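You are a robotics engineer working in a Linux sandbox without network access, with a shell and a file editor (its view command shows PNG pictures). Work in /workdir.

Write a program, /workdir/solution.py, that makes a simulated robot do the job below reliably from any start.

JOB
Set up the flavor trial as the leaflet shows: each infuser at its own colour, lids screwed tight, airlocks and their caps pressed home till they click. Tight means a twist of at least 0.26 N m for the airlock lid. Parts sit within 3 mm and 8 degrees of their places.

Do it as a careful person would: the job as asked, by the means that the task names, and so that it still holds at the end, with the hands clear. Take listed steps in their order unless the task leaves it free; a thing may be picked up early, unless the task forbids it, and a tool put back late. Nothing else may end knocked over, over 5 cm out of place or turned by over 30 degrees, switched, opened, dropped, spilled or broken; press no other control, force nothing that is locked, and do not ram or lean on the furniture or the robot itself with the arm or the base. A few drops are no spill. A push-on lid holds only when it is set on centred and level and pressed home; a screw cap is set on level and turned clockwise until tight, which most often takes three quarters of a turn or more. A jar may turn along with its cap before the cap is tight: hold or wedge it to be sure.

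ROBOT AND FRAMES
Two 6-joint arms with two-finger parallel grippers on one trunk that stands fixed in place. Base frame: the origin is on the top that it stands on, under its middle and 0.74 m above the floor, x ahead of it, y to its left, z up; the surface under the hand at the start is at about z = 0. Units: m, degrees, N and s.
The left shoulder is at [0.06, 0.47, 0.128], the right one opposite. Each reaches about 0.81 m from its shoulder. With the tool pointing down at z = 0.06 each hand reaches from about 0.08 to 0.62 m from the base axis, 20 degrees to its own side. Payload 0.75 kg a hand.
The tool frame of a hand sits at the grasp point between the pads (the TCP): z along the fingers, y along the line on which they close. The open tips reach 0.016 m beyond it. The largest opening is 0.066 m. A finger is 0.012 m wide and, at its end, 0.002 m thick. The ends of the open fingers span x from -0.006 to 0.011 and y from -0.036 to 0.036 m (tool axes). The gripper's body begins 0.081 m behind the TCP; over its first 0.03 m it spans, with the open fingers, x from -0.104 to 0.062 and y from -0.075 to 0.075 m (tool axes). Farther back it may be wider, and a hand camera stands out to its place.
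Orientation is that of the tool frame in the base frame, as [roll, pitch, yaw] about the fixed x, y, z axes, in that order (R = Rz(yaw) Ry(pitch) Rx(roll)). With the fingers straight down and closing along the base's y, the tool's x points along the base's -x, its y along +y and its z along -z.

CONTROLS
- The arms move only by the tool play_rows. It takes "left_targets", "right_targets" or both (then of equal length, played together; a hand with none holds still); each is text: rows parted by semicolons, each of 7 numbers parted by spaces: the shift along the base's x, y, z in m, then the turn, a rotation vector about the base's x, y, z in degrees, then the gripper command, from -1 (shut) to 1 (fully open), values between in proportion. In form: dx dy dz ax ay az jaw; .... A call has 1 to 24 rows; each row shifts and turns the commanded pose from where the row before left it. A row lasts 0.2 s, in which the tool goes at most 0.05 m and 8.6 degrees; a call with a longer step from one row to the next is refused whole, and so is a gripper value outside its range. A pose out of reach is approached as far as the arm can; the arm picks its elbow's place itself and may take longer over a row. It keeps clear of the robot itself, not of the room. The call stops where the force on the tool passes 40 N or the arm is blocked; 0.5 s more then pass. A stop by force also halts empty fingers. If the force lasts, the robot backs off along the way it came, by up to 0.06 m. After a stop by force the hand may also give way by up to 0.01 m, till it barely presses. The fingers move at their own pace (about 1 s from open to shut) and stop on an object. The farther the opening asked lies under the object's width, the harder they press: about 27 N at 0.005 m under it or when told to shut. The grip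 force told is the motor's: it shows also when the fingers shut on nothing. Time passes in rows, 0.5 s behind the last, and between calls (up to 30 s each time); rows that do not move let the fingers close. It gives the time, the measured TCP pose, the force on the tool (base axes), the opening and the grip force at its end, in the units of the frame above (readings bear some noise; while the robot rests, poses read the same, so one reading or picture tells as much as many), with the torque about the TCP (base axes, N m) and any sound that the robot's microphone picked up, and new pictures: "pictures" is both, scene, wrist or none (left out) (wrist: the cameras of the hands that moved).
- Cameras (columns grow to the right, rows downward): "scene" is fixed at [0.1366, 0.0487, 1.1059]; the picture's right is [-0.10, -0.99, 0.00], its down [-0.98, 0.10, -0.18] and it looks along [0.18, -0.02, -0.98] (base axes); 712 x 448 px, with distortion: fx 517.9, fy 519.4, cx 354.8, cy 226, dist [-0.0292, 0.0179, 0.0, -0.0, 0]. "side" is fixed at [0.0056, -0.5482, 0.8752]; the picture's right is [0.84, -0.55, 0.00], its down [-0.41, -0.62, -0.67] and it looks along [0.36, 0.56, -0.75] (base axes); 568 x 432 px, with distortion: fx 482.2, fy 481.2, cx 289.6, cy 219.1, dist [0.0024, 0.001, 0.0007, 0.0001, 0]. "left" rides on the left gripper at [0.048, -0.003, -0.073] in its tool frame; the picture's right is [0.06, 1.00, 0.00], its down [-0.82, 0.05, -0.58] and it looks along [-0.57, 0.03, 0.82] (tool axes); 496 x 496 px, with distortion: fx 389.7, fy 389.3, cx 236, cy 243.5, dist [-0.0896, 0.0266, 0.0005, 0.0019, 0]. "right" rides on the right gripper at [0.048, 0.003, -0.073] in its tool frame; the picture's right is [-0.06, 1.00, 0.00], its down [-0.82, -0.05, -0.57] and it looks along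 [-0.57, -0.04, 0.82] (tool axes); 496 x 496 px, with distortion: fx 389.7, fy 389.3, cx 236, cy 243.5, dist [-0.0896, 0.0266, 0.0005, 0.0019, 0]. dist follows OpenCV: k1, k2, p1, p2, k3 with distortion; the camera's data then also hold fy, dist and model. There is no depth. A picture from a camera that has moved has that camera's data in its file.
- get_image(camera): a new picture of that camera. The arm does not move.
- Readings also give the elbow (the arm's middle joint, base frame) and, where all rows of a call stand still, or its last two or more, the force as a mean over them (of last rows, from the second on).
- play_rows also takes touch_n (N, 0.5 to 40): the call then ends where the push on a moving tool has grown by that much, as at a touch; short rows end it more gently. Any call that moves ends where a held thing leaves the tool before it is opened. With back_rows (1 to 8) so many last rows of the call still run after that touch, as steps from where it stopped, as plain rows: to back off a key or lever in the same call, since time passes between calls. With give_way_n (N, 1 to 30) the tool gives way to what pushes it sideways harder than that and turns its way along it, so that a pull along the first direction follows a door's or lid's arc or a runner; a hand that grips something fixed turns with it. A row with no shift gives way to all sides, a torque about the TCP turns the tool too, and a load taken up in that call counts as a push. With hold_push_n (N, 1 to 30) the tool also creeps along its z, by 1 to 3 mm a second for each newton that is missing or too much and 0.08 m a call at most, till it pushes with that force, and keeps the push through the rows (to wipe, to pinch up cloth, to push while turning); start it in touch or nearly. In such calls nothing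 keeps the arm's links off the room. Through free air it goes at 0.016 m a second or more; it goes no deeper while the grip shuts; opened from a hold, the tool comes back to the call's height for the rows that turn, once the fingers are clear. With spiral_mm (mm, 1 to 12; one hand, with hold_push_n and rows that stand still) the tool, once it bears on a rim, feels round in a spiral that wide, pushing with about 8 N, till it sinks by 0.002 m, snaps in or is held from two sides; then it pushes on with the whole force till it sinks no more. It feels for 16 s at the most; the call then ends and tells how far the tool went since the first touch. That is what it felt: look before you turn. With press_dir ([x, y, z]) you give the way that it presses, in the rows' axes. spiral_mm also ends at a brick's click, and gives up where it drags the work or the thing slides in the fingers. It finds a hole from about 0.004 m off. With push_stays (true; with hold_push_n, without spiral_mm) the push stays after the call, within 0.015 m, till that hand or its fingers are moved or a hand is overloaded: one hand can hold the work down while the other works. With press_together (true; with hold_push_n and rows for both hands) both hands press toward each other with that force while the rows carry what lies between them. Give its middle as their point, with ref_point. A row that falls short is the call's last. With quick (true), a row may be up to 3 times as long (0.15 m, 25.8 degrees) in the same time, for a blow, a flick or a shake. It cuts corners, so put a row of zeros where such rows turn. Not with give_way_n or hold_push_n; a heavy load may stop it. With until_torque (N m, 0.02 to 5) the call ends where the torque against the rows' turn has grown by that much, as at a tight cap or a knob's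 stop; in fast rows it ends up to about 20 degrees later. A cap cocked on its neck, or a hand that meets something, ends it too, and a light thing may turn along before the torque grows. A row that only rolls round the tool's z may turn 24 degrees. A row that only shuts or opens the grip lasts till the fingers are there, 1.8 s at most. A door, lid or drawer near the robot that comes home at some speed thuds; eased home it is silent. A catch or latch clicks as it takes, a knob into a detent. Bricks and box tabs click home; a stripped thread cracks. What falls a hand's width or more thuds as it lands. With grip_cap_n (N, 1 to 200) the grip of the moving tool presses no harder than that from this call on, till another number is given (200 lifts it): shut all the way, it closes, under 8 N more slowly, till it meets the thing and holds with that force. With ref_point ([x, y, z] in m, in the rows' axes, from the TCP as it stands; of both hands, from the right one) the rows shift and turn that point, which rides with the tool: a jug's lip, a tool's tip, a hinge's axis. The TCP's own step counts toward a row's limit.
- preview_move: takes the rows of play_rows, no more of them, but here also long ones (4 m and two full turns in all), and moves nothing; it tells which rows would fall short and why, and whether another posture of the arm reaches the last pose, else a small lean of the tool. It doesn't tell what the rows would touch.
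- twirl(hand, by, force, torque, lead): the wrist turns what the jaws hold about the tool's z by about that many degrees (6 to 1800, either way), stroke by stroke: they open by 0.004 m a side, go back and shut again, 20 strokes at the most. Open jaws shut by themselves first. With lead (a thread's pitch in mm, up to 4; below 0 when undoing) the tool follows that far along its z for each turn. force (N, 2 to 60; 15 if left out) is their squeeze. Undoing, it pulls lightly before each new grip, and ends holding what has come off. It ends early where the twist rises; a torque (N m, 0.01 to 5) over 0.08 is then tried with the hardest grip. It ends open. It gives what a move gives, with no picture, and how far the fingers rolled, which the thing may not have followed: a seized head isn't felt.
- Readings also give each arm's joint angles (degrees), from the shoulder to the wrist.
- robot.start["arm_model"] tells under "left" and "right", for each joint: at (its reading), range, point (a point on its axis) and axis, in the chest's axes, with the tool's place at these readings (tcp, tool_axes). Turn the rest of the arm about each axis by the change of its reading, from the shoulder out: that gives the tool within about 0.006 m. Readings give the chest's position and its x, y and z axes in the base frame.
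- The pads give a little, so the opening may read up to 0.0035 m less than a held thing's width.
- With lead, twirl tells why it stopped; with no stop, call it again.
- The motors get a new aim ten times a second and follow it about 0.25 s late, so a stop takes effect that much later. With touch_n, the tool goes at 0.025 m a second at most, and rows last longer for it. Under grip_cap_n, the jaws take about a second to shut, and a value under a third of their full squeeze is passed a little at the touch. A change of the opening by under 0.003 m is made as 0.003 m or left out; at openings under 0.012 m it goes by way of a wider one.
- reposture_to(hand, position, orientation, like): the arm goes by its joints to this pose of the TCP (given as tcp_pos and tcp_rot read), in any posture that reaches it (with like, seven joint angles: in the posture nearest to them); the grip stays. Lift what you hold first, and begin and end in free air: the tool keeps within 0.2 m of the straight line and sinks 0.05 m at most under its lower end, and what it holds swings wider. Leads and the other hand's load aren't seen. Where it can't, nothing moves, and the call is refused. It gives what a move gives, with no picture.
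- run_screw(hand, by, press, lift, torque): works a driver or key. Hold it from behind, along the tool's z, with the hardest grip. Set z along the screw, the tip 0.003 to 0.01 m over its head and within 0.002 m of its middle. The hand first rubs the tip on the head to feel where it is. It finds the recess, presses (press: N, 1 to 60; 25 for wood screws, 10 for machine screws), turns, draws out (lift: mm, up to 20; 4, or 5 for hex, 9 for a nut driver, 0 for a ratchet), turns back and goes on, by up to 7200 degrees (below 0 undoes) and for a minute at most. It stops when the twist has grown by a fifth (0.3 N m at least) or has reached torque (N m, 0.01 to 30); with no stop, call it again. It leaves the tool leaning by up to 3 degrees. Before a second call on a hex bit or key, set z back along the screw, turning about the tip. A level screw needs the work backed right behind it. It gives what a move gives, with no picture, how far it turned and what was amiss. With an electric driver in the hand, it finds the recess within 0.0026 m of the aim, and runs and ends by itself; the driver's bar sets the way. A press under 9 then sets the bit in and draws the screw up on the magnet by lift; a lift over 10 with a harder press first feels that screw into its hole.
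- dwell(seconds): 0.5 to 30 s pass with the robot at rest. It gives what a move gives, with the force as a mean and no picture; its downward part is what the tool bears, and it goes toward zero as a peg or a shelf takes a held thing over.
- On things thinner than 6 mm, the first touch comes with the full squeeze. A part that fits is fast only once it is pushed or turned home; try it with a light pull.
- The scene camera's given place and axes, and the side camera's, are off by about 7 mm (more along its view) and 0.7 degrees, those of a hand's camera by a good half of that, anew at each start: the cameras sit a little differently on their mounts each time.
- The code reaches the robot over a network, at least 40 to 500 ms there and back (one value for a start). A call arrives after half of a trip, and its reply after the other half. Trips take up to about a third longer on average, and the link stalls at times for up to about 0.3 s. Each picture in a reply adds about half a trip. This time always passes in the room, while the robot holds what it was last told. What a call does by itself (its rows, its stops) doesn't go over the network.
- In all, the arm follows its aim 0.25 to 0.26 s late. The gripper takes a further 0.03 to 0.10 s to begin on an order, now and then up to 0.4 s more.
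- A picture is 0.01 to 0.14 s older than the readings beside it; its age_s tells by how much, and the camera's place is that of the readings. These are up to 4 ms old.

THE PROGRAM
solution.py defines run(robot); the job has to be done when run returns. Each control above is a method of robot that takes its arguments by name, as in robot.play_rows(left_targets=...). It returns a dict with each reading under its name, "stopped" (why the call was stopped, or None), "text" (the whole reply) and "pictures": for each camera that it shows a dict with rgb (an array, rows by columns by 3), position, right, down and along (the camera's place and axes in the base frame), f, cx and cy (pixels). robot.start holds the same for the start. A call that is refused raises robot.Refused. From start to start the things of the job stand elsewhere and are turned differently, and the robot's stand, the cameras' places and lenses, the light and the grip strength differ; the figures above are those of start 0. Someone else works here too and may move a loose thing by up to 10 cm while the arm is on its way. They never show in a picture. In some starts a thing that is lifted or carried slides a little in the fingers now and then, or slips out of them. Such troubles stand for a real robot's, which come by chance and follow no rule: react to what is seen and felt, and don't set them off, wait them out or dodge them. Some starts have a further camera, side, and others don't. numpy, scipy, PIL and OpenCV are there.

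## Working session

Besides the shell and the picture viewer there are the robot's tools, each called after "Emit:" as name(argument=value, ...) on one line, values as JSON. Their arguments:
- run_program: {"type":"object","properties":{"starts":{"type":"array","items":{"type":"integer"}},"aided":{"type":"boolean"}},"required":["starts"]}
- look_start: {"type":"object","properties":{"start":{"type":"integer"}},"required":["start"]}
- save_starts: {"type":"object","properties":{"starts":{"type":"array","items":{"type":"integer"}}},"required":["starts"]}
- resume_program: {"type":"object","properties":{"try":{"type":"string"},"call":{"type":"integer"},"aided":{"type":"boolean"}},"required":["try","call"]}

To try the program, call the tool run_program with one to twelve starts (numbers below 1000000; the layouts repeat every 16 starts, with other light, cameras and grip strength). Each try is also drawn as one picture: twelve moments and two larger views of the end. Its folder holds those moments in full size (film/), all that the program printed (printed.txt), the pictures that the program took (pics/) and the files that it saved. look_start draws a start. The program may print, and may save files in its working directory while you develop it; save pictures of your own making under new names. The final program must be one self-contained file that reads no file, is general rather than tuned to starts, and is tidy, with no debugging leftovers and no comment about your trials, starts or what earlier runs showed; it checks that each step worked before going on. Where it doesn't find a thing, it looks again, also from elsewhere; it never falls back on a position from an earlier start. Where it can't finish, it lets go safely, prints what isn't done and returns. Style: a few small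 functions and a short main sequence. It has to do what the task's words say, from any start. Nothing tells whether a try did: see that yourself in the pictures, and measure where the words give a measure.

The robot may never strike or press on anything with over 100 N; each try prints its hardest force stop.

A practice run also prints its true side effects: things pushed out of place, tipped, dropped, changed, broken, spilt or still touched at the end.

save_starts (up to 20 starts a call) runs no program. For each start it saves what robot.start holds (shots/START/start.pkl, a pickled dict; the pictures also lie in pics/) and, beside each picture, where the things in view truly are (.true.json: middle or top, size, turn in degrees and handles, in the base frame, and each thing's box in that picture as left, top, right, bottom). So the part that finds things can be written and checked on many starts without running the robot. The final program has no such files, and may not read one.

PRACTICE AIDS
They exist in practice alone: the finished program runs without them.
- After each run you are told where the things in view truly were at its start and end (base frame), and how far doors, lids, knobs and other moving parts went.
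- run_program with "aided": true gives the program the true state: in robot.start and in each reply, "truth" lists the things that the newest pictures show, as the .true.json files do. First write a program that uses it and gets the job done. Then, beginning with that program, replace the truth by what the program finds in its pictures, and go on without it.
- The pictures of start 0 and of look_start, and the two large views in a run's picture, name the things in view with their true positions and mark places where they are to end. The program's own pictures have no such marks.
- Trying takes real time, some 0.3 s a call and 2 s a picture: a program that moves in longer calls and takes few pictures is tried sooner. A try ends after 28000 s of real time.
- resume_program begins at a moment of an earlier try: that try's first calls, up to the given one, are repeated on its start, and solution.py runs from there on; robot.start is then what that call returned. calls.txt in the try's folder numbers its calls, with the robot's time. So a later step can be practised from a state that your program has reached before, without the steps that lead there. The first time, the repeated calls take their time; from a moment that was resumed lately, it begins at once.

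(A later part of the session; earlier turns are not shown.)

```bash
cd /workdir && wc -l src/*.py && cat src/15_shapes.py src/17_parts.py
```

```text
  101 src/00_head.py
  192 src/10_arm.py
   42 src/15_shapes.py
  114 src/17_parts.py
  117 src/20_sight.py
  103 src/30_survey.py
  211 src/33_bench.py
   70 src/35_calib.py
  124 src/45_plan.py
  310 src/50_skills.py
   88 src/90_main.py
 1472 total
# ---------------------------------------------------------------- shapes and their edges

def ring(radius, z, x=0.0, y=0.0):
    a = np.linspace(0, 2 * np.pi, int(16 + 1000 * radius), endpoint=False)
    c, s = np.cos(a), np.sin(a)
    return np.c_[x + radius * c, y + radius * s, z + 0 * a, -s, c, 0 * a]


def stroke(a, b, step=0.004):
    a, b = np.array(a), np.array(b)
    n = int(norm(b - a) / step) + 1
    return np.c_[a + (b - a) * (np.arange(n)[:, None] + 0.5) / n, np.tile(unit(b - a), (n, 1))]


def rectangle(x0, x1, y0, y1, z, step=0.006):
    corners = [(x0, y0, z), (x1, y0, z), (x1, y1, z), (x0, y1, z)]
    return np.vstack([stroke(corners[k - 1], corners[k], step) for k in range(4)])


def turned_edges(walls, rings, eye, glass=False):
    """Points and directions of the edges that a stack of cylinders (radius, from, to) shows to an eye."""
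    edges = [ring(*r) for r in rings]
    for radius, z0, z1 in walls:
        graze = np.arccos(min(radius / norm(eye[:2]), 1))
        for a in bearing(eye) + np.array([-graze, graze]) if graze else ():
            x, y = radius * np.cos(a), radius * np.sin(a)
            foreshortening = norm(unit(eye - (x, y, (z0 + z1) / 2))[:2]) + 0.01
            edges.append(stroke((x, y, z0), (x, y, z1), min(radius / 3, 0.004) / foreshortening))
    edges = np.vstack(edges)
    rays = edges[:, None, :3] + unit(eye - edges[:, None, :3]) * np.geomspace(0.001, 0.08, 16)[:, None]
    hidden = np.zeros(len(edges), bool)
    for radius, z0, z1 in () if glass else walls:
        hidden |= ((norm(rays[..., :2]) < radius - 0.0003) & (rays[..., 2] > z0) & (rays[..., 2] < z1)).any(1)
    return edges[~hidden]


def finger_edges(eye=None):
    """The outline that the open fingers show to the hand's camera, in the tool frame."""
    corners = np.array([[-0.0109, 0.033, -0.0355], [-0.0023, 0.033, 0.0145], [0.008, 0.033, 0.0145], [0.0144, 0.0389, -0.0105]])
    return np.vstack([stroke(a * side, b * side, 0.0015) for side in ([1, 1, 1], [1, -1, 1]) for a, b in zip(corners, corners[1:])])


# ---------------------------------------------------------------- the things of the job

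@dataclass(frozen=True)
class Block:
    """The holder or the rack."""
    name: str
    half: tuple
    height: float
    holes: tuple           # radius, height, x, y
    tags: tuple = ()       # x from, x to, y from, y to
    radius: float = 0.0
    least: float = 0.3

    def edges(self, eye=None):
        x, y = self.half
        return np.vstack([rectangle(-x, x, -y, y, self.height, 0.01), *(ring(*hole) for hole in self.holes),
                          *(rectangle(*tag, self.height) for tag in self.tags)])

    def outline(self):
        x, y = self.half
        return np.array(list(product((-x, x), (-y, y), (0, self.height))))


@dataclass(frozen=True)
class Kind:
    """A kind of round part."""
    name: str
    walls: tuple           # cylinders: radius, from, to
    rings: tuple           # round edges: radius, height
    hold: float            # the height at which the pads take it,
    depth: float           # and how far beyond the TCP that lies
    entry: float           # the height of its foot over the table when it meets its place,
    inside: float          # when it is surely in,
    release: float         # when it is let go,
    seat: float            # and when it is home
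    tilts: tuple           # the ways in which it may come to rest: degrees from upright
    least: float = 0.4     # the poorest match of edges that counts as seeing it
    glass: bool = False
    stem: float = 0.0      # the length of a thin end under it
    half: tuple = (0.0, 0.0)

    @property
    def radius(self):
        return max(wall[0] for wall in self.walls)

    @property
    def height(self):
        return max(edge[1] for edge in self.rings)

    def edges(self, eye):
        return turned_edges(self.walls, self.rings, eye, self.glass)

    def turned_over(self, pose):
        return pose @ shift(z=self.stem + self.height) @ pitch(np.pi)

    def outline(self):
        rings = [*self.rings, *((r, z) for r, *ends in self.walls for z in ends)]
        return np.vstack([ring(*r)[::3, :3] for r in rings])


SLOTS = [(-0.1184, 0.0042), (-0.0231, 0.0042), (0.0722, 0.0042), (0.1393, 0.0042)]
WELL = 3
HOLDER = Block("holder", (0.165, 0.042), 0.034, tuple((0.027 if k < WELL else 0.0073, 0.0324, *xy) for k, xy in enumerate(SLOTS)),
               tuple((x - 0.0301, x + 0.0301, -0.0416, -0.0278) for x, _ in SLOTS[:WELL]))
RACK = Block("rack", (0.1145, 0.0185), 0.022, ())

JAR = Kind("jar", ((0.0263, 0.008, 0.075),), ((0.0212, 0.0955), (0.0241, 0.0955), (0.0243, 0.005)),
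           hold=0.068, depth=0.005, entry=0.034, inside=0.02, release=0.008, seat=0.008, tilts=(0, 90), least=0.3, glass=True)
INFUSER = Kind("infuser", ((0.0195, 0, 0.044), (0.0239, 0.044, 0.047)), ((0.0195, 0), (0.0239, 0.044), (0.0239, 0.047), (0.0172, 0.047)),
               hold=0.0455, depth=0.001, entry=0.1035, inside=0.086, release=0.078, seat=0.0595, tilts=(0, 86, 180))
LID = Kind("lid", ((0.0282, 0, 0.0172), (0.0098, 0.0172, 0.022)),
           ((0.0282, 0), (0.0249, 0), (0.0282, 0.0172), (0.0098, 0.0172), (0.0098, 0.022), (0.0066, 0.022)),
           hold=0.0095, depth=0.0085, entry=0.1065, inside=0.1043, release=0.098, seat=0.092, tilts=(0, 90, 180))
BODY = Kind("airlock body", ((0.0175, 0.025, 0.078), (0.0036, 0.001, 0.015)), ((0.0175, 0.025), (0.0175, 0.078)),
            hold=0.056, depth=0.007, entry=0.114, inside=0.106, release=0.1, seat=0.097, tilts=(90, 55, 120, 180), least=0.37, stem=0.025)
BELL = Kind("airlock bell", ((0.0103, 0, 0.0375),), ((0.0103, 0), (0.0068, 0), (0.0103, 0.0375)),
            hold=0.028, depth=0.0105, entry=0.175, inside=0.167, release=0.16, seat=0.135, tilts=(0, 90, 180))
CAP = Kind("airlock cap", ((0.021, 0, 0.0113),), ((0.0213, 0), (0.019, 0), (0.0207, 0.0113)),
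           hold=0.0065, depth=0.0105, entry=0.175, inside=0.173, release=0.168, seat=0.167, tilts=(0, 90, 180))
THERMOMETER = Kind("thermometer", ((0.0052, 0, 0.024), (0.007, 0.024, 0.118), (0.0065, 0.118, 0.126)), ((0.0065, 0.118), (0.0065, 0.126)),
                   hold=0.1, depth=0.011, entry=0.034, inside=0.02, release=0.008, seat=0.008, tilts=(90,), least=0.25)
# From close by a body is clear as glass, so other edges tell where it is: on the table its collar, in the fingers its tube,
# in a stack the lid under it.
CUP = replace(BODY, walls=((0.018, 0.025, 0.078),), rings=((0.018, 0.078), (0.0166, 0.078)), least=0.14, glass=True)
CLOSE_UP = {BODY: replace(BODY, walls=(*CUP.walls, (0.0048, 0.002, 0.015), (0.0074, 0.019, 0.023)),
                          rings=(*CUP.rings, (0.0178, 0.025), (0.0075, 0.0163)), least=0.28)}
IN_HAND = {BODY: replace(CUP, walls=(*CUP.walls, (0.0166, 0.027, 0.078), (0.005, 0.03, 0.072), (0.0038, 0.001, 0.013)),
                         rings=(*CUP.rings, (0.0172, 0.025), (0.005, 0.072), (0.0034, 0.072)), least=0.25)}
IN_STACK = {BODY: replace(CUP, rings=(*CUP.rings, (0.0282, 0.013), (0.0098, 0.018)), least=0.22)}
ORDER = (JAR, INFUSER, LID, BODY, BELL, CAP, THERMOMETER)
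GOES_ON = {INFUSER: JAR, LID: INFUSER, BODY: LID, BELL: BODY, CAP: BODY}
FLAVOURS = ("yellow", "purple", "green")


@dataclass(eq=False)
class Thing:
    kind: Kind
    look: str
    pose: np.ndarray = None
    slot: int = None
    done: bool = False
    likeness: float = 0.0    # how much it looked like itself from afar
    stops: int = 0           # how often it has been put down on the way

    def middle(self):
        return self.pose @ shift(z=self.kind.height / 2)


def resting(kind, pose, tilt):
    """A part with its middle over a pose on the table, and its top tipped toward x by tilt degrees."""
    pose = pose @ pitch(tilt * DEG) @ shift(z=-kind.height / 2)
    return shift(z=-apply(pose, kind.outline())[:, 2].min()) @ pose
```

```bash
cd /workdir && cat src/20_sight.py src/30_survey.py
```

```text
# ---------------------------------------------------------------- pictures

class View:
    """A picture together with the pose of its camera."""

    def __init__(self, picture, pose=None):
        self.rgb, self.picture = picture["rgb"], picture
        axes = Rotation.from_matrix(np.array([picture[k] for k in ("right", "down", "along")]).T).as_rotvec()
        self.pose = motion(np.r_[picture["position"], axes]) if pose is None else pose
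        self.open = np.pad(np.ones(np.subtract(self.rgb.shape[:2], 8), np.uint8), 4)
        self.tone = cv2.GaussianBlur(np.log(self.rgb.astype(np.float32) + 40), (0, 0), 1.0)
        gx, gy = (cv2.Sobel(self.tone, -1, k, 1 - k) / 8 for k in (1, 0))
        xx, xy, yy = (gx * gx).sum(2), (gx * gy).sum(2), (gy * gy).sum(2)
        self.faint = max(2.5 * np.sqrt(np.median(xx + yy)), 0.01)
        level = self.faint**2 + 0.5 * (xx + yy + cv2.dilate(xx + yy, np.ones((3, 3))))
        self.grain, self.blurred = np.dstack([(xx - yy) / level, 2 * xy / level]).astype(np.float32), {}

    def project(self, points, pose=np.eye(4)):
        p, (k1, k2, p1, p2, k3) = self.picture, self.picture["dist"]
        c = apply((inv(self.pose) @ pose).astype(np.float32), np.asarray(points, np.float32))
        x, y = (c[..., k] / np.maximum(c[..., 2], 1e-3) for k in (0, 1))
        r = np.minimum(x * x + y * y, 1.5)
        gain = 1 + r * (k1 + r * (k2 + r * k3))
        return np.stack([p["f"] * (x * gain + 2 * p1 * x * y + p2 * (r + 2 * x * x)) + p["cx"],
                         p["fy"] * (y * gain + 2 * p2 * x * y + p1 * (r + 2 * y * y)) + p["cy"]], -1)

    def without(self, things, margin=9):
        """The same picture, with these things marked as hiding what lies behind them."""
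        view = copy(self)
        view.open = self.open.copy()
        for thing in things:
            view.hide(thing.kind.outline(), thing.pose, margin)
        return view

    def hide(self, points, pose, margin=9):
        if apply(inv(self.pose) @ pose, points)[:, 2].min() < 0.01:
            return
        hull = cv2.convexHull(self.project(points, pose).clip(-3000, 3000).astype(np.int32))
        cv2.fillConvexPoly(self.open, hull, 0)
        cv2.polylines(self.open, [hull], True, 0, margin)

    def lay(self, edges, pose):
        """Where edges fall in the picture, their normals there, and which of them are in open sight."""
        uv = self.project(edges[:, :3], pose)
        along = unit(self.project(edges[:, :3] + MM * edges[:, 3:], pose) - uv)
        return uv, along[:, ::-1] * [1, -1], sample(self.open, uv[None])[0] > 0

    def nearest_edge(self, uv, normal, reach):
        """How far along each normal the next edge in the picture lies, and how clear it is (0 to 1)."""
        steps = np.arange(-reach - 1, reach + 1.1, 0.5)
        profile = sample(self.tone, uv[:, None] + normal[:, None] * steps[:, None])
        slope, steps = norm(profile[:, 2:] - profile[:, :-2]), steps[2:-2]
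        before, here, after = slope[:, :-2], slope[:, 1:-1], slope[:, 2:]
        clear = here**2 / (here**2 + self.faint**2) * (here >= np.maximum(before, after))
        at = np.arange(len(uv)), (clear * np.exp(-(steps / reach)**2)).argmax(1)
        fine = 0.25 * (after - before)[at] / np.maximum((2 * here - before - after)[at], 1e-6)
        return steps[at[1]] + fine.clip(-0.5, 0.5), clear[at]

    def agreement(self, uv, normal, blur):
        """How well the picture's edges run along those at uv."""
        if blur not in self.blurred:
            self.blurred[blur] = cv2.GaussianBlur(self.grain, (0, 0), blur) * np.float32(max(1, blur / 1.2))
        double = np.c_[normal[:, 0]**2 - normal[:, 1]**2, 2 * normal[:, 0] * normal[:, 1]].astype(np.float32)
        return np.einsum("knc,nc->kn", sample(self.blurred[blur], uv), double) * sample(self.open, uv)


def sample(image, uv):
    return cv2.remap(image, uv.astype(np.float32), None, cv2.INTER_LINEAR)


@dataclass
class Fit:
    pose: np.ndarray
    match: float
    seen: float
    points: int
    information: np.ndarray
    pivot: np.ndarray

    def evidence(self, chance):
        """How much speaks for the fit beyond a match by chance: a fair measure between shapes with many edges and with few."""
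        return (self.match - chance) * self.points


def fit(view, edges_for, pose, sigma, pivot=np.zeros(3), draws=4000):
    """Moves a shape, within about sigma of its pose, till its edges lie on those of the picture."""
    def placed(x):
        return pose @ motion(x * sigma, pivot)

    def laid(x):
        edges = edges_for((inv(placed(x)) @ view.pose)[:3, 3])
        return edges[:, :3], *view.lay(edges, placed(x))

    rng, x = np.random.default_rng(0), np.zeros(6)
    points, uv, normal, seen = laid(x)
    pixels = np.median(norm(view.project(points, placed(np.eye(6))) - uv), 1) + 1e-6
    cloud = np.vstack([x, rng.uniform(-2.5, 2.5, (draws, 6))])
    for blur in np.geomspace(np.clip(np.sort(pixels)[-2] / 8, 1.5, 5), 1.0, 5) if draws else ():
        score = view.agreement(view.project(points, placed(cloud)), normal, blur).mean(1) - 0.004 * (cloud**2).sum(1)
        best = cloud[np.argsort(-score)[:30]]
        cloud = np.vstack([best, np.repeat(best, 30, 0) + rng.normal(size=(900, 6)) * np.minimum(blur / pixels, 0.6)])
        x = best[0]
        points, uv, normal, seen = laid(x)
    for reach in (5, 4, 3, 2, 2):
        off, clear = view.nearest_edge(uv, normal, reach)
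        slopes = ((view.project(points, placed(x + 0.05 * np.eye(6))) - uv) * normal).sum(2).T / 0.05
        step = np.zeros(6)
        for _ in range(4):
            weight = 0.5 * seen * clear / (1 + (3 * (off - slopes @ step) / reach)**2)
            information = slopes.T @ (slopes * weight[:, None])
            step = np.linalg.solve(information + np.eye(6), slopes.T @ (weight * off) - x)
        x = x + step
        points, uv, normal, seen = laid(x)
    match = view.agreement(uv[None], normal, 0.6).sum() / max(seen.sum(), 12)
    return Fit(placed(x), match, seen.mean(), seen.sum(), information / np.outer(sigma, sigma), shift(*-pivot))


# ---------------------------------------------------------------- finding things on the table

CELL = 0.002
TABLE = np.stack(np.meshgrid(np.arange(-0.04, 0.72, CELL), np.arange(-0.56, 0.56, CELL), [0.0], indexing="ij"), -1)[:, :, 0]
ROBOT_FEET = norm(abs(TABLE[..., :2]) - (0.06, 0.47)) < 0.12
HUES = {"red": (0.3, -0.18, -0.04), "red in glare": (0.08, -0.17, 0.01), "purple": (0.05, -0.6, -0.2), "yellow": (0, 0.35, -0.04),
        "green": (-0.5, 0.12, -0.15), "blue": (-0.35, -0.35, 0), "white": (-0.17, -0.24, 0.05), "brown": (0, -0.1, -0.1)}


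def colour_of(rgb):
    """Red over green, green over blue and brightness, as logarithms: differences of these ignore exposure and cast."""
    r, g, b = np.moveaxis(np.log(np.float32(rgb) + 8), -1, 0)
    return np.stack([r - g, g - b, 0.35 * (r + g + b) / 3], -1)


def from_above(view, z):
    """The picture laid flat on the level z: its difference from the bare table, and where it shows that level."""
    uv = view.project(TABLE, shift(z=z))
    colour, seen = colour_of(sample(view.rgb, uv)), sample(view.open, uv) > 0
    middle = seen & (norm(TABLE - [0.3, 0, 0]) < 0.4)
    wood = np.median(colour[middle], 0) if middle.any() else 0
    for tolerance in (0.14, 0.07, 0.05):
        bare = np.float32(seen & (norm((colour - wood) * [1, 1, 0.6]) < tolerance))[..., None] + np.full(3, 1e-4, np.float32)
        wood = cv2.blur(bare * np.where(bare > 0.5, colour, wood), (61, 61)) / cv2.blur(bare, (61, 61))
    return (colour - wood) * seen[..., None], seen


def clutter_in(tint, unseen=0):
    """Where things larger than any part stand, or may stand: the leaflet, the robot's own feet, other people's gear."""
    foreign = cv2.morphologyEx(np.uint8(norm(tint) > 0.14), cv2.MORPH_CLOSE, np.ones((3, 3)))
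    cv2.drawContours(foreign, cv2.findContours(foreign, cv2.RETR_EXTERNAL, cv2.CHAIN_APPROX_SIMPLE)[0], -1, 1, -1)
    return cv2.morphologyEx(foreign | unseen, cv2.MORPH_OPEN, np.ones((33, 33)))


def signs_of(look, tint):
    """How much (0 to 1) each spot has the named look."""
    if look == "thin line":
        dark, bright = (cv2.morphologyEx(tint[..., 2], way, np.ones((5, 5))) for way in (cv2.MORPH_BLACKHAT, cv2.MORPH_TOPHAT))
        return (np.maximum(dark, bright) / 0.06 - 0.3).clip(0, 1)
    if look == "glass":
        return (norm(tint) / 0.05 - 0.5).clip(0, 1)
    if look == "edges":
        return (norm(cv2.morphologyEx(tint, cv2.MORPH_GRADIENT, np.ones((2, 2)))) / 0.06 - 0.4).clip(0, 1)
    hues = np.array([hue for name, hue in HUES.items() if name.startswith(look)])
    return (((unit(tint) @ unit(hues).T - 0.75) / 0.15).clip(0, 1) * ((norm(tint)[..., None] / norm(hues) - 0.3) / 0.25).clip(0, 1)).max(-1)


def band(inner, outer):
    return lambda x, y: (np.hypot(x, y) >= inner) & (np.hypot(x, y) < outer)


def oblong(half_length, half_width):
    return lambda x, y: (abs(x) < half_length) & (abs(y) < half_width)


# For each kind: the level at which it shows best, its shape there, and the turns in degrees that it may have.
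FOOTPRINTS = {
    HOLDER: (0.034, lambda x, y: cKDTree(HOLDER.edges()[:, :2]).query(np.stack([x, y], -1))[0] < 0.0035, range(0, 360, 4)),
    RACK: (0.02, oblong(*RACK.half), range(0, 180, 3)),
    LID: (0.015, band(0.011, 0.028), [0]),
    CAP: (0.009, band(0, 0.021), [0]),
    INFUSER: (0.04, band(0.012, 0.024), [0]),
    BODY: (0.018, lambda x, y: (abs(x) < 0.039) & (abs(y) < np.where(x > -0.016, 0.018, 0.005)), range(0, 360, 10)),
    BELL: (0.022, band(0, 0.0115), [0]),
    JAR: (0.095, band(0.021, 0.0255), [0])}


def spot(view, thing, fallen=False, before=None, doubt=0):
    """Where on the table a picture looks most like the thing, and how much.

    What an earlier picture (before) showed too is left out. Each place counts less by the doubt about it.
    """
    kind = thing.kind
    level, inside, turns = (kind.radius, oblong(kind.height / 2, kind.radius), range(0, 180, 6)) if fallen else FOOTPRINTS[kind]
    tint, seen = from_above(view, level)
    blind = cv2.dilate(clutter_in(tint), np.ones((5, 5))) | ~seen | ROBOT_FEET
    if before:
        tint -= from_above(before, level)[0] * seen[..., None]
    signs = np.float32(signs_of("glass" if fallen and kind.glass else thing.look, tint) * (1 - blind))
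    n = int(np.hypot(max(kind.half[0], kind.height / 2), 0.04) / CELL) + 6
    grid = CELL * np.stack(np.meshgrid(np.arange(-n, n + 1), np.arange(-n, n + 1), [0], indexing="ij"), -1)[:, :, 0]
    best = -np.inf, None
    for turn in DEG * np.array(turns):
        shape = inside(*np.moveaxis(apply(spin(-turn), grid), -1, 0)[:2]).astype(np.float32)
        rim = cv2.dilate(shape, np.ones((9, 9))) - cv2.dilate(shape, np.ones((3, 3)))
        score = (cv2.filter2D(signs, -1, shape / shape.sum(), borderType=cv2.BORDER_CONSTANT)
                 - cv2.filter2D(np.maximum(signs, blind / np.float32(2)), -1, rim / rim.sum()) - doubt)
        if score.max() > best[0]:
            best = score.max(), shift(*TABLE.reshape(-1, 3)[score.argmax()]) @ spin(turn)
    return best[0], resting(kind, best[1], 90) if fallen or kind is BODY else best[1]


def read_tags(view, holder):
    """The colours of the tags, pocket by pocket."""
    def colour(x, y):
        line = stroke((x - 0.02, y, HOLDER.height), (x + 0.02, y, HOLDER.height))[:, :3]
        return np.median(colour_of(sample(view.rgb, view.project(line, holder)[None])[0]), 0)[:2]

    wood = np.median([colour(x, 0.0365) for x, _ in SLOTS[:WELL]], 0)
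    tints = [unit(colour(x, -0.0347) - wood) for x, _ in SLOTS[:WELL]]
    return max(permutations(FLAVOURS), key=lambda hues: sum(t @ unit(np.array(HUES[h][:2])) for t, h in zip(tints, hues)))
```

```bash
cd /workdir && cat src/33_bench.py
```

```text
# ---------------------------------------------------------------- the bench

class Bench:
    """What is known of the table: the things of the job, and all else that the arms must keep clear of."""

    def __init__(self, robot):
        self.robot, self.arms = robot, [Arm(robot, "left"), Arm(robot, "right")]
        self.holder, self.rack, self.thermometer = Thing(HOLDER, "edges"), Thing(RACK, "brown"), Thing(THERMOMETER, "white")
        looks = {LID: ["white"] * 3, INFUSER: FLAVOURS, CAP: ["red"] * 3, BODY: ["white"] * 3, BELL: ["blue"] * 3, JAR: ["thin line"] * 3}
        self.parts = [Thing(kind, look) for kind in looks for look in looks[kind]] + [self.thermometer]
        self.camera_error, self.clutter, self.bare, self.tags, self.tried = np.eye(4), None, None, None, []

    def things(self):
        held = [arm.held for arm in self.arms]
        return [thing for thing in [self.holder, self.rack, *self.parts] if thing.pose is not None and thing not in held]

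    def stack(self, slot):
        return [part for part in self.parts if part.slot == slot and slot is not None]

    def place(self, kind, slot):
        return shift(*apply(self.holder.pose, [*SLOTS[slot], kind.seat]))

    def foresee(self, kind):
        """The bench as it will be when the parts of a kind are due."""
        later, earlier = copy(self), ORDER[:ORDER.index(kind)]
        later.parts = [part for part in self.parts if part.kind not in earlier]
        later.parts += [Thing(each, "", self.place(each, slot), slot) for each in earlier for slot in range(WELL)]
        return later

    def overview(self):
        """The picture of the fixed camera, with the arms out of the way."""
        for arm in self.arms:
            self.park(arm)
        view = View(self.robot.get_image(camera="scene")["pictures"]["scene"])
        view.pose = self.camera_error @ view.pose
        return view

    def survey(self):
        """Finds the holder, the rack and the loose parts with the fixed camera."""
        view = self.overview()
        seen = from_above(view, 0)[1]
        for block in (self.holder, self.rack):
            if block.pose is None:
                block.pose = fit(view, block.kind.edges, spot(view, block)[1], spread(4, 4, 0.1, 0.01, 0.01, 2)).pose
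            self.tags = self.tags or read_tags(view, block.pose)
            view = view.without([block], 3)
        for part in self.parts:
            if part.kind in FOOTPRINTS:
                part.likeness, part.pose = spot(view, part)
                view = view.without([part], 2)
        self.bare = view.without(self.things())
        clutter = clutter_in(from_above(view, 0)[0], ~seen)
        inward, outward = (cv2.distanceTransform(np.uint8(area), cv2.DIST_L2, 5) for area in (clutter & seen, 1 - clutter))
        self.clutter = CELL * (inward - outward)

    def lookouts(self):
        """Pictures to search in, each with an earlier one to compare it with, if there is one."""
        view = self.overview()
        yield from ((view, self.bare), (view, None))
        for x, y in product((0.25, 0.45), (0, 0.27, -0.27)):
            yield self.glance(np.array([x, y, 0])), None

    def search(self, part):
        """Finds a part that has gone missing, whichever way up it is."""
        for view, before in self.lookouts():
            view, tried = view.without(self.things(), 3), [old.middle()[:2, 3] for old in self.tried if old.kind is part.kind]
            doubt = (self.clutter >= 0) + sum(0.5 * (norm(TABLE[..., :2] - at) < 0.025) for at in tried)
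            spots = [spot(view, part, fallen, before, doubt) for fallen in {part.kind not in FOOTPRINTS, True}]
            for likeness, pose in sorted(spots, key=lambda found: -found[0]):
                if likeness > 0.25:
                    self.tried.append(replace(part, pose=pose))
                    if self.inspect(part, pose):
                        return
        self.tried.clear()
        raise Mishap(f"the {part.kind.name} is not found")

    def check_holder(self):
        """Finds the holder anew if it has been moved."""
        holder, seated, view = self.holder, [part for part in self.parts if part.slot is not None], self.overview()
        fits = [refit(view.without(seated), HOLDER, holder.pose, reach) for reach in (3, 12)] + [refit(view, HOLDER, spot(view, holder)[1], 4)]
        found = max(fits, key=lambda f: f.match)
        if found.match > HOLDER.least and (apart(found.pose, holder.pose) > 0.003 or angle_between(found.pose, holder.pose) > DEG):
            moved = on_table(found.pose) @ inv(holder.pose)
            for thing in (holder, *seated):
                thing.pose = moved @ thing.pose

    def solids(self, ignore=()):
        """The obstacles as upright boxes with round corners: from the base frame to theirs, then half sizes and corner radius."""
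        solids = [(thing.middle(), *thing.kind.half, thing.kind.height / 2, thing.kind.radius) for thing in self.things() if thing not in ignore]
        solids += [(shift(-0.01), 0, 0, 1.0, 0.035), (shift(), 0.04, 0.04, 0.03, 0.005)]
        if self.thermometer.pose is None and not any(arm.held is self.thermometer for arm in self.arms):
            solids.append((self.rack.pose, *RACK.half, 0.135, 0))
        return inv([s[0] for s in solids]), np.array([s[1:] for s in solids])

    def room(self, balls, solids, floor=0.0):
        """The least distance from any of the balls to an obstacle or the floor. An overlap counts more the deeper under a top it is."""
        (points, radii), (frames, sizes) = balls, solids
        beyond = abs(apply(frames, points)) - sizes[:, None, :3]
        gaps = box_distance(box_distance(beyond[..., 0], beyond[..., 1]) - sizes[:, None, 3], beyond[..., 2]) - radii
        gaps *= 1 + (gaps < 0) * np.maximum(-beyond[..., 2], 0) / 0.03
        inward = cv2.remap(self.clutter, np.float32((points[None, :, 1::-1] - TABLE[0, 0, 1::-1]) / CELL), None, cv2.INTER_LINEAR,
                           borderMode=cv2.BORDER_REPLICATE)[0]
        z = points[:, 2]
        clutter = np.max([-inward, (z - 0.05 - 2 * inward) / np.sqrt(5), z - 0.3], 0)
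        return min(gaps.min(), (np.minimum(clutter, z - floor) - radii).min())

    def park(self, arm):
        if not arm.parked:
            outward = -arm.sign * np.pi / 4
            up = arm.raised(arm.pose, 0.3)
            rest = shift(*arm.shoulder[:2]) @ spin(outward) @ shift(0.26, 0, 0.33) @ leaning(0)
            arm.play(arm.line(up) + arm.swing(arm.joints(rest), arm.joints(up)))
            arm.anchor()
            arm.parked = True

    def travel(self, arm, goal):
        """Brings the tool to a pose: up, across at the lowest level that keeps clear, and down."""
        self.park(self.arms[arm is self.arms[0]])
        load = None if arm.held is None else apply(inv(arm.grasp), arm.held.kind.outline())
        solids, above, ways = self.solids(), shift(z=0.015) @ goal, []
        for level in np.arange(0.04, 0.35, 0.025):
            up, over = arm.raised(arm.pose, level), arm.raised(above, level)
            across = arm.swing(arm.joints(over), arm.joints(up))
            room = min(self.room(arm.balls(arm.forward(q), arm.opening, load), solids) for q in [arm.joints(up), *across])
            ways.append((room - 0.02 * level, arm.line(up) + across + arm.line(arm.raised(above, 0), start=over)))
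            if room > 0.025:
                break
        arm.go(max(ways, key=lambda way: way[0])[1])
        arm.aim = arm.q
        arm.go(arm.line(goal))

    def glance(self, point, distance=0.33, along=UP):
        """A wide view of a point on the table, from the hand and the side that have it easiest, and best along a given line."""
        solids, options = self.solids(), []
        for arm, turn, farther in product(self.arms, DEG * np.array([0, -45, 45, -90, 90, 180]), (0, 0.07)):
            heading, far = bearing(point - arm.shoulder) + turn, distance + farther
            wanted = shift(*point[:2], 0.82 * far) @ spin(heading) @ shift(0.048 - 0.57 * far) @ leaning(0)
            pose = arm.raised(wanted, 0)
            cost = work_cost(self, arm, [pose], WIDEST, solids) + abs(turn) + 3 * abs(pose[:3, 1] @ along)
            options.append((cost + 50 * (apart(pose, wanted) + farther), arm, pose))
        _, arm, pose = min(options, key=lambda option: option[0])
        arm.opening = WIDEST
        self.travel(arm, pose)
        return arm.view()

    def find_thermometer(self):
        """It stands in one end of the rack, unless it has fallen."""
        view = self.glance(self.rack.pose[:3, 3])
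        self.refine(view, [self.rack])
        found = max((fit(view, THERMOMETER.edges, shift(*apply(self.rack.pose, [x, 0, 0.003])), spread(3, 3, 1.5, 1, 1, 0.1))
                     for x in (-0.0895, 0.0895)), key=lambda f: f.match)
        self.thermometer.pose = found.pose if found.match > THERMOMETER.least else None

    def refine(self, view, things):
        """Betters the poses of things that happen to be in plain sight."""
        for thing in things:
            if view.lay(thing.kind.edges((inv(thing.pose) @ view.pose)[:3, 3]), thing.pose)[2].mean() > 0.4:
                found = refit(view, thing.kind, thing.pose, 4, draws=1500)
                if found.match > thing.kind.least + 0.15 and found.seen > 0.4:
                    thing.pose = found.pose

    def inspect(self, part, pose):
        """Finds out from above which way a part lies. Tells whether it is there at all."""
        kind, part.pose = part.kind, pose
        at = shift(*part.middle()[:2, 3]) @ spin(bearing(pose[:3, 2]))
        view = self.glance(at[:3, 3], 0.12 + 1.2 * max(kind.height, 2 * kind.radius), pose[:3, 2] * (kind.height < 2 * kind.radius))
        clear = view.without([other for other in self.parts if other is not part and other.pose is not None], 1)
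        guesses = [resting(kind, at @ spin(turn * DEG), tilt) for tilt in kind.tilts for turn in range(0, 360, 30 if tilt % 180 else 360)]
        best = max((refit(clear, kind, guess, 10) for guess in guesses), key=lambda f: f.evidence(kind.least))
        return self.accept(view, part, refit(view, kind, best.pose, 2), max(kind.least, 0.36))

    def examine(self, view, part, reach, either_way=False):
        """Measures a loose part from close by. Tells whether it is there."""
        shape = CLOSE_UP.get(part.kind, part.kind)
        found = refit(view, shape, part.pose, reach)
        if found.match < shape.least and (tipped := fit_tipped(view, shape, part.pose)).match > shape.least + 0.1:
            found = tipped
        if either_way:
            other = refit(view, shape, shape.turned_over(found.pose), reach)
            found = other if other.evidence(0.7 * shape.least) > 1.1 * abs(found.evidence(0.7 * shape.least)) else found
        return self.accept(view, part, found, shape.least)

    def accept(self, view, part, found, least):
        """Takes a fit as the part's pose if it is good enough, and measures the neighbours too."""
        if found.match < least or found.seen < 0.4:
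            part.slot = part.pose = None
            return False
        part.pose = found.pose
        loose = [thing for thing in self.things() if thing not in (part, self.holder) and thing.slot is None]
        self.refine(view.without([part]), [thing for thing in loose if apart(thing.middle(), part.middle()) < 0.09 + thing.kind.half[0]])
        return True


def box_distance(a, b):
    return np.hypot(np.maximum(a, 0), np.maximum(b, 0)) + np.minimum(np.maximum(a, b), 0)


def refit(view, kind, pose, reach, draws=4000):
    """Fits a thing that rests on something, within about reach mm of a pose."""
    if kind in (HOLDER, RACK):
        sigma = spread(reach, reach, 1.5, 0.1, 0.1, reach / 4)
    else:
        sigma = spread(reach, reach, 2, 0.3, 0.3, 0.01) if abs(pose[2, 2]) > 0.9 else spread(2, reach, reach, reach, 3, 0.01)
    return fit(view, kind.edges, pose, sigma, UP * kind.height / 2, draws)


def fit_tipped(view, kind, pose):
    """Fits a part that may be propped up on one side."""
    return fit(view, kind.edges, shift(z=0.004) @ pose, spread(4, 4, 4, 10, 10, 0.01), UP * kind.height / 2)
```

```bash
cd /workdir && cat src/50_skills.py
```

```text
# ---------------------------------------------------------------- taking and putting

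def pick_up(bench, move):
    """Looks at the part from close by till the plan holds, closes on it and checks the grip. Gives the final plan."""
    part, kind = move.part, move.part.kind
    for replans in (2, 1, 0):
        if (arm := move.arm) is None:
            part.slot = part.pose = None
            raise Mishap(f"the {kind.name} is out of reach")
        arm.opening, seen = move.opening, part.middle()
        bench.travel(arm, move.take @ shift(z=-STANDOFF))
        if not bench.examine(arm.view(), part, 8):
            raise Mishap(f"the {kind.name} is not where it was")
        if replans:
            move, seen = plan(bench, part, move.slot), part.middle()
        if move.arm is arm and apart(arm.pose, move.take @ shift(z=-STANDOFF)) < 0.015 and angle_between(arm.pose, move.take) < 12 * DEG:
            break
    arm.opening, short = move.opening, shift(z=kind.hold + kind.depth - kind.height - 0.02)
    line_up(arm, move.take @ short, 1.2 * MM)
    if not bench.examine(arm.view(), part, 3, either_way=True) or angle_between(part.pose, seen) > 12 * DEG:
        raise Mishap(f"the {kind.name} does not lie as it seemed")
    take = shift(*(part.middle() - seen)[:3, 3]) @ move.take
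    if apart(take, move.take) > 0.003:
        line_up(arm, take @ short, 1.2 * MM)
    reach_in(arm, take)
    arm.grip(0)
    arm.held, arm.grasp, part.slot = part, squared(inv(part.pose) @ arm.pose), None
    check_grip(arm)
    return move


def line_up(arm, pose, within=0.7 * MM):
    """Brings the tool exactly to a pose close by."""
    arm.aim = arm.q
    arm.go(arm.line(shift(z=0.006) @ pose))
    arm.settle(pose, within)


def reach_in(arm, pose):
    """Brings the open fingers round a part."""
    arm.go(arm.line(pose, 0.01))
    if 0.003 < (inv(arm.pose) @ pose)[2, 3] < 0.008:
        arm.aim = arm.q
        arm.go(arm.line(pose, 0.01))
    if (inv(arm.pose) @ pose)[2, 3] > 0.004:
        arm.blocked()


def untwisted(grasp):
    """The same grasp with the round part turned about its axis so that the fingers close along its y."""
    return spin(np.pi / 2 - bearing(grasp[:3, 1])) @ grasp


def squared(grasp):
    """The grasp that the pads make of it: they bring the part to their middle, with its axis across their line."""
    grasp = untwisted(grasp)
    return shift(grasp[0, 3], 0, grasp[2, 3]) @ pitch(np.arctan2(grasp[0, 2], grasp[2, 2]))


def holding(arm):
    return 1.4 * arm.held.kind.radius < arm.width < 2 * arm.held.kind.radius + 0.002


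def check_grip(arm):
    if not holding(arm):
        raise Slip(f"the {arm.held.kind.name} is not between the fingers as it should be")


def see_held(arm, view):
    """Measures how the part lies in the fingers. Tells whether it is seen there."""
    def within(slide, swivel):
        return fit(view, kind.edges, arm.pose @ inv(grasp), spread(slide, 0.7, slide, 0.7, swivel, 0.01), apply(grasp, [PAD, 0, kind.depth]))

    part, kind, grasp = arm.held, IN_HAND.get(arm.held.kind, arm.held.kind), squared(arm.grasp)
    check_grip(arm)
    found = within(2, 7 if part.kind is BODY else 3)
    if found.match < kind.least and (slid := within(6, 9)).match > found.match + 0.05:
        found = slid
    seen = found.match > kind.least * (0.6 if kind.glass else 1)
    if seen:
        part.pose, arm.grasp = found.pose, untwisted(inv(found.pose) @ arm.pose)
    return seen


def see_place(bench, view, kind, slot):
    """Measures where a part of this kind has to go: its pose when it is home, or None if that place is not seen."""
    seated = [part for part in bench.parts if part.slot is not None]
    at = np.array([*SLOTS[slot], HOLDER.height])
    found = fit(view.without(seated), HOLDER.edges, bench.holder.pose, spread(3, 3, 1.5, 0.2, 0.2, 0.7), at)
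    place = shift(*apply(found.pose, [*SLOTS[slot], kind.seat]))
    if found.match < HOLDER.least or found.seen < 0.07:
        place = bench.place(kind, slot)
        if kind not in GOES_ON:
            return None
    else:
        bench.holder.pose = on_table(found.pose)
    if kind not in GOES_ON:
        return place
    base = next(part for part in bench.stack(slot) if part.kind is GOES_ON[kind])
    found = see_in_stack(view, base.kind, shift(z=base.kind.seat - kind.seat) @ place, 0.8)
    if found is None:
        return None
    base.pose = found.pose
    return shift(z=kind.seat - kind.entry) @ shift(*apply(found.pose, [0, 0, kind.entry - base.kind.seat]))


def see_in_stack(view, kind, pose, rise):
    """Fits a part of a stack, which may have rocked in its pocket. Gives None if it is not there."""
    shape = IN_STACK.get(kind, kind)
    found = fit(view, shape.edges, pose, spread(1.5, 1.5, rise, 1.5, 1.5, 0.01), UP * (0.03 - kind.seat))
    if kind is BODY and fit(view, CUP.edges, found.pose, spread(0.3, 0.3, 1.2, 0.5, 0.5, 0.01), draws=300).match < CUP.least:
        return None
    return found if found.match > shape.least and found.seen > 0.2 else None


def put_in(bench, arm, slot):
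    """Lines the held part up with its place by sight, lowers it into it and lets go."""
    part, kind = arm.held, arm.held.kind
    turn = plan_put(bench, arm, kind, squared(arm.grasp), slot, bench.solids(bench.stack(slot)))[1]
    if turn is None:
        raise Mishap(f"the {kind.name}'s place is out of reach")
    bench.travel(arm, bench.place(kind, slot) @ spin(turn) @ peek_pose(kind, arm.grasp))
    view = arm.view()
    if not see_held(arm, view):
        raise Mishap(f"the {kind.name} is not seen in the fingers")
    seat = see_place(bench, view.without([part], 5), kind, slot)
    if seat is None:
        arm.blocked(f"the {kind.name}'s place is not seen")
    with suppress(Slip):
        feel_in(arm, seat @ spin(turn))
    part.slot, part.pose = slot, seat
    let_go(arm)
    check_seat(arm.view(), part)
    part.done = arm.clicked or kind not in FASTENINGS


def feel_in(arm, seat):
    """Lowers the held part till it is seen to be in. Where it meets a rim, it hops on along a spiral."""
    kind, first = arm.held.kind, arm.grasp
    for k in range(18):
        if angle_between(arm.grasp, first) > 20 * DEG:
            break
        aside, inside = (0.0005 + 0.009 * kind.hold) * k**0.6, kind.inside + 0.15 * MM * k
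        grasp, seated = arm.grasp, seat @ shift(aside * np.cos(2.4 * k), aside * np.sin(2.4 * k)) @ arm.grasp
        lower(arm, seated, kind)
        if see_held(arm, arm.view()) and apply(inv(seat) @ arm.held.pose, ring(2 * kind.radius, kind.seat)[:, :3])[:, 2].max() < inside:
            return
        arm.aim, arm.grasp = arm.q, grasp
        arm.go(arm.line(shift(z=kind.entry + 0.009 - kind.seat) @ seated))
        see_held(arm, arm.view())
    arm.blocked(f"the {kind.name} does not go in")


def lower(arm, seated, kind):
    """Takes the held part down through the entry of its place in short steps, till it is there or rests on something."""
    def at(height):
        return shift(z=height - kind.seat) @ seated

    arm.clicked, height, free_lag = False, kind.entry + 0.005, np.inf
    line_up(arm, at(height))
    while True:
        lag = (arm.pose - at(height))[2, 3]
        free_lag = np.clip(lag, 0, free_lag)
        if height + lag < kind.release + 0.001 or lag > free_lag + 0.004:
            return
        height -= 0.0035
        arm.go(arm.line(at(height), 0.003))


def let_go(arm):
    """Eases off, opens and draws back along the fingers."""
    part, arm.held = arm.held, None
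    arm.relax()
    arm.grip(opening_for(part.kind))
    if part.kind is LID and part.slot is not None:
        come_off_lid(arm)
    arm.go(arm.line(arm.pose @ shift(z=-STANDOFF)))


def come_off_lid(arm):
    """A lid may cling to one of the open pads and would be lifted with it. Sliding the fingers down a little frees it."""
    aside = 0
    for _ in range(4):
        arm.go(arm.line(shift(z=-0.003) @ arm.forward(arm.aim) @ shift(y=aside / 2)))
        found = fit(arm.view(), LID.edges, shift(z=0.003) @ arm.pose @ inv(squared(arm.grasp)), spread(2, 2.5, 3, 2, 2, 0.01))
        aside = apply(inv(arm.pose) @ found.pose, UP * LID.hold)[1]
        if abs(aside) < 0.0033:
            break


def check_seat(view, part):
    """Makes sure that a part is in its place and stands straight there."""
    kind, seat = part.kind, part.pose
    found = see_in_stack(view, kind, *((shift(z=0.003) @ seat, 3) if kind is LID else (seat, 1.2)))
    tipped = fit_tipped(view, CLOSE_UP.get(kind, kind), seat)
    if tipped.match > 0.15 + (found.match if found else kind.least) and (askew(tipped.pose) or not found):
        found = tipped
    if found is None:
        part.slot = part.pose = None
        raise Mishap(f"the {kind.name} did not stay in its place")
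    part.pose = found.pose
    if askew(part.pose):
        raise Mishap(f"the {kind.name} sits askew")


def set_down(bench, arm):
    """Puts the held part on the table."""
    part, rest = arm.held, plan_stop(bench, arm)
    bench.travel(arm, shift(z=0.025) @ rest @ arm.grasp)
    see_held(arm, arm.view())
    line_up(arm, shift(z=0.01) @ rest @ arm.grasp, 0.002)
    arm.go(arm.line(shift(z=-0.001) @ rest @ arm.grasp, 0.004))
    part.pose, part.stops = rest, part.stops + 1
    let_go(arm)


def carry(bench, move):
    move = pick_up(bench, move)
    if move.direct:
        put_in(bench, move.arm, move.slot)
    else:
        set_down(bench, move.arm)


# ---------------------------------------------------------------- screwing and pressing

TIGHT = 0.3    # N m beyond the friction of wrist and thread; the job asks for 0.26


def stand_over(bench, part, grasps, opening, roll=None):
    """Brings a hand over a part of a stack and looks at it. Gives the arm, the easiest grasp and the part's pose, taken as upright."""
    solids, place, options = bench.solids(bench.stack(part.slot)), bench.place(part.kind, part.slot), []
    for arm, grasp in product(bench.arms, grasps):
        cost, turn = best_turn(bench, arm, lambda t: [place @ spin(t) @ grasp], opening, solids)
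        if turn is not None:
            options.append((cost + 10 * arm.span(place @ spin(turn) @ grasp) + 100 * (1 + grasp[2, 2]), turn, arm, grasp))
    if not options:
        raise Mishap(f"the {part.kind.name} is out of reach")
    _, turn, arm, grasp = min(options, key=lambda option: option[0])
    if roll is not None:
        turn += arm.sign * arm.inverse(place @ spin(turn) @ grasp)[5] - roll
    arm.opening = max(opening, 0.05)
    bench.travel(arm, arm.raised(place @ spin(turn) @ grasp, place[2, 3] + part.kind.height + 0.04))
    part.pose = place
    check_seat(arm.view(), part)
    return arm, grasp, shift(*apply(part.pose, UP * grasp[2, 3])) @ shift(z=-grasp[2, 3]) @ spin(turn)


def screw_down(bench, lid):
    """Runs the lid down its thread in long strokes. To tighten it, the jar is leant till it wedges in its pocket."""
    running = []
    for finishing in (False, False, True, False, True):
        arm, grasp, pose = stand_over(bench, lid, [shift(z=0.018) @ leaning(0)], WIDEST, -155 * DEG)
        line_up(arm, shift(z=0.02) @ pose @ grasp, 1.2 * MM)
        reach_in(arm, pose @ grasp)
        arm.grip(0, 200 if finishing else 20)
        arm.held, arm.grasp = lid, grasp
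        check_grip(arm)
        if finishing:
            lid.done = tighten(arm, pose, bench.holder.pose[:3, 1], np.median(running[:5])) > TIGHT
        else:
            running += [twist(arm, pose, 61 * DEG) for _ in range(5)]
        let_go(arm)
        if lid.done:
            return
    raise Mishap("the lid does not get tight")


def tighten(arm, centre, axis, friction):
    """Leans the stack about an axis, step by step, while turning its lid, and sets it upright again. Gives the largest twist."""
    most = 0
    for lean in np.arange(4.5, 9.1, 0.75) * DEG:
        most = max(most, twist(arm, centre, 7 * DEG, lean * axis) - friction)
        if most > 1.3 * TIGHT:
            break
    twist(arm, centre, 7 * DEG)
    return most


def twist(arm, centre, angle, lean=np.zeros(3)):
    """Turns the held lid clockwise, bearing on it lightly, with its stack leant by a rotation vector. Gives the wrist's torque."""
    upright = shift(*centre[:2, 3], arm.pose[2, 3]) @ leaning(bearing(-arm.forward(arm.aim)[:3, 0]) - angle)
    q = arm.inverse(motion(np.r_[0, 0, 0, lean], np.r_[centre[:2, 3], 0.02]) @ upright) + arm.leaning_on(5 * -UP)
    arm.go([np.r_[q[:5], roll] for roll in np.linspace(arm.aim[5], q[5], int(angle / (6.5 * DEG)) + 2)[1:]])
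    return -arm.pose[:3, 2] @ arm.reply[arm.name + "_moment"]


def press_home(bench, part):
    """Presses straight down, harder and harder, till the part snaps in. A body is pressed on the tube in its mouth."""
    opening, sunk = (0.0, 0.006) if part.kind is BODY else (0.012, 0)
    tips = [shift(z=part.kind.height - sunk) @ leaning(0, tilt * DEG) @ shift(-PAD, 0, -0.015) for tilt in (0, -8, 8)]
    arm, grasp, pose = stand_over(bench, part, tips, opening)
    arm.grip(opening)
    arm.clicked = False
    line_up(arm, shift(z=sunk + 0.005) @ pose @ grasp)
    arm.go(arm.line(shift(z=0.001) @ pose @ grasp, 0.004))
    for force in range(8, 50, 5):
        rise = (arm.pose - pose @ grasp)[2, 3]
        if rise < -0.006 or arm.play([arm.inverse(shift(z=rise) @ pose @ grasp) + arm.leaning_on(force * -UP)] * 2) or arm.clicked:
            break
    part.done = arm.clicked
    arm.relax()
    arm.go(arm.line(shift(z=sunk + 0.02) @ arm.pose))
    if not part.done:
        raise Mishap(f"the {part.kind.name} did not click")


FASTENINGS = {LID: screw_down, BODY: press_home, CAP: press_home}
```

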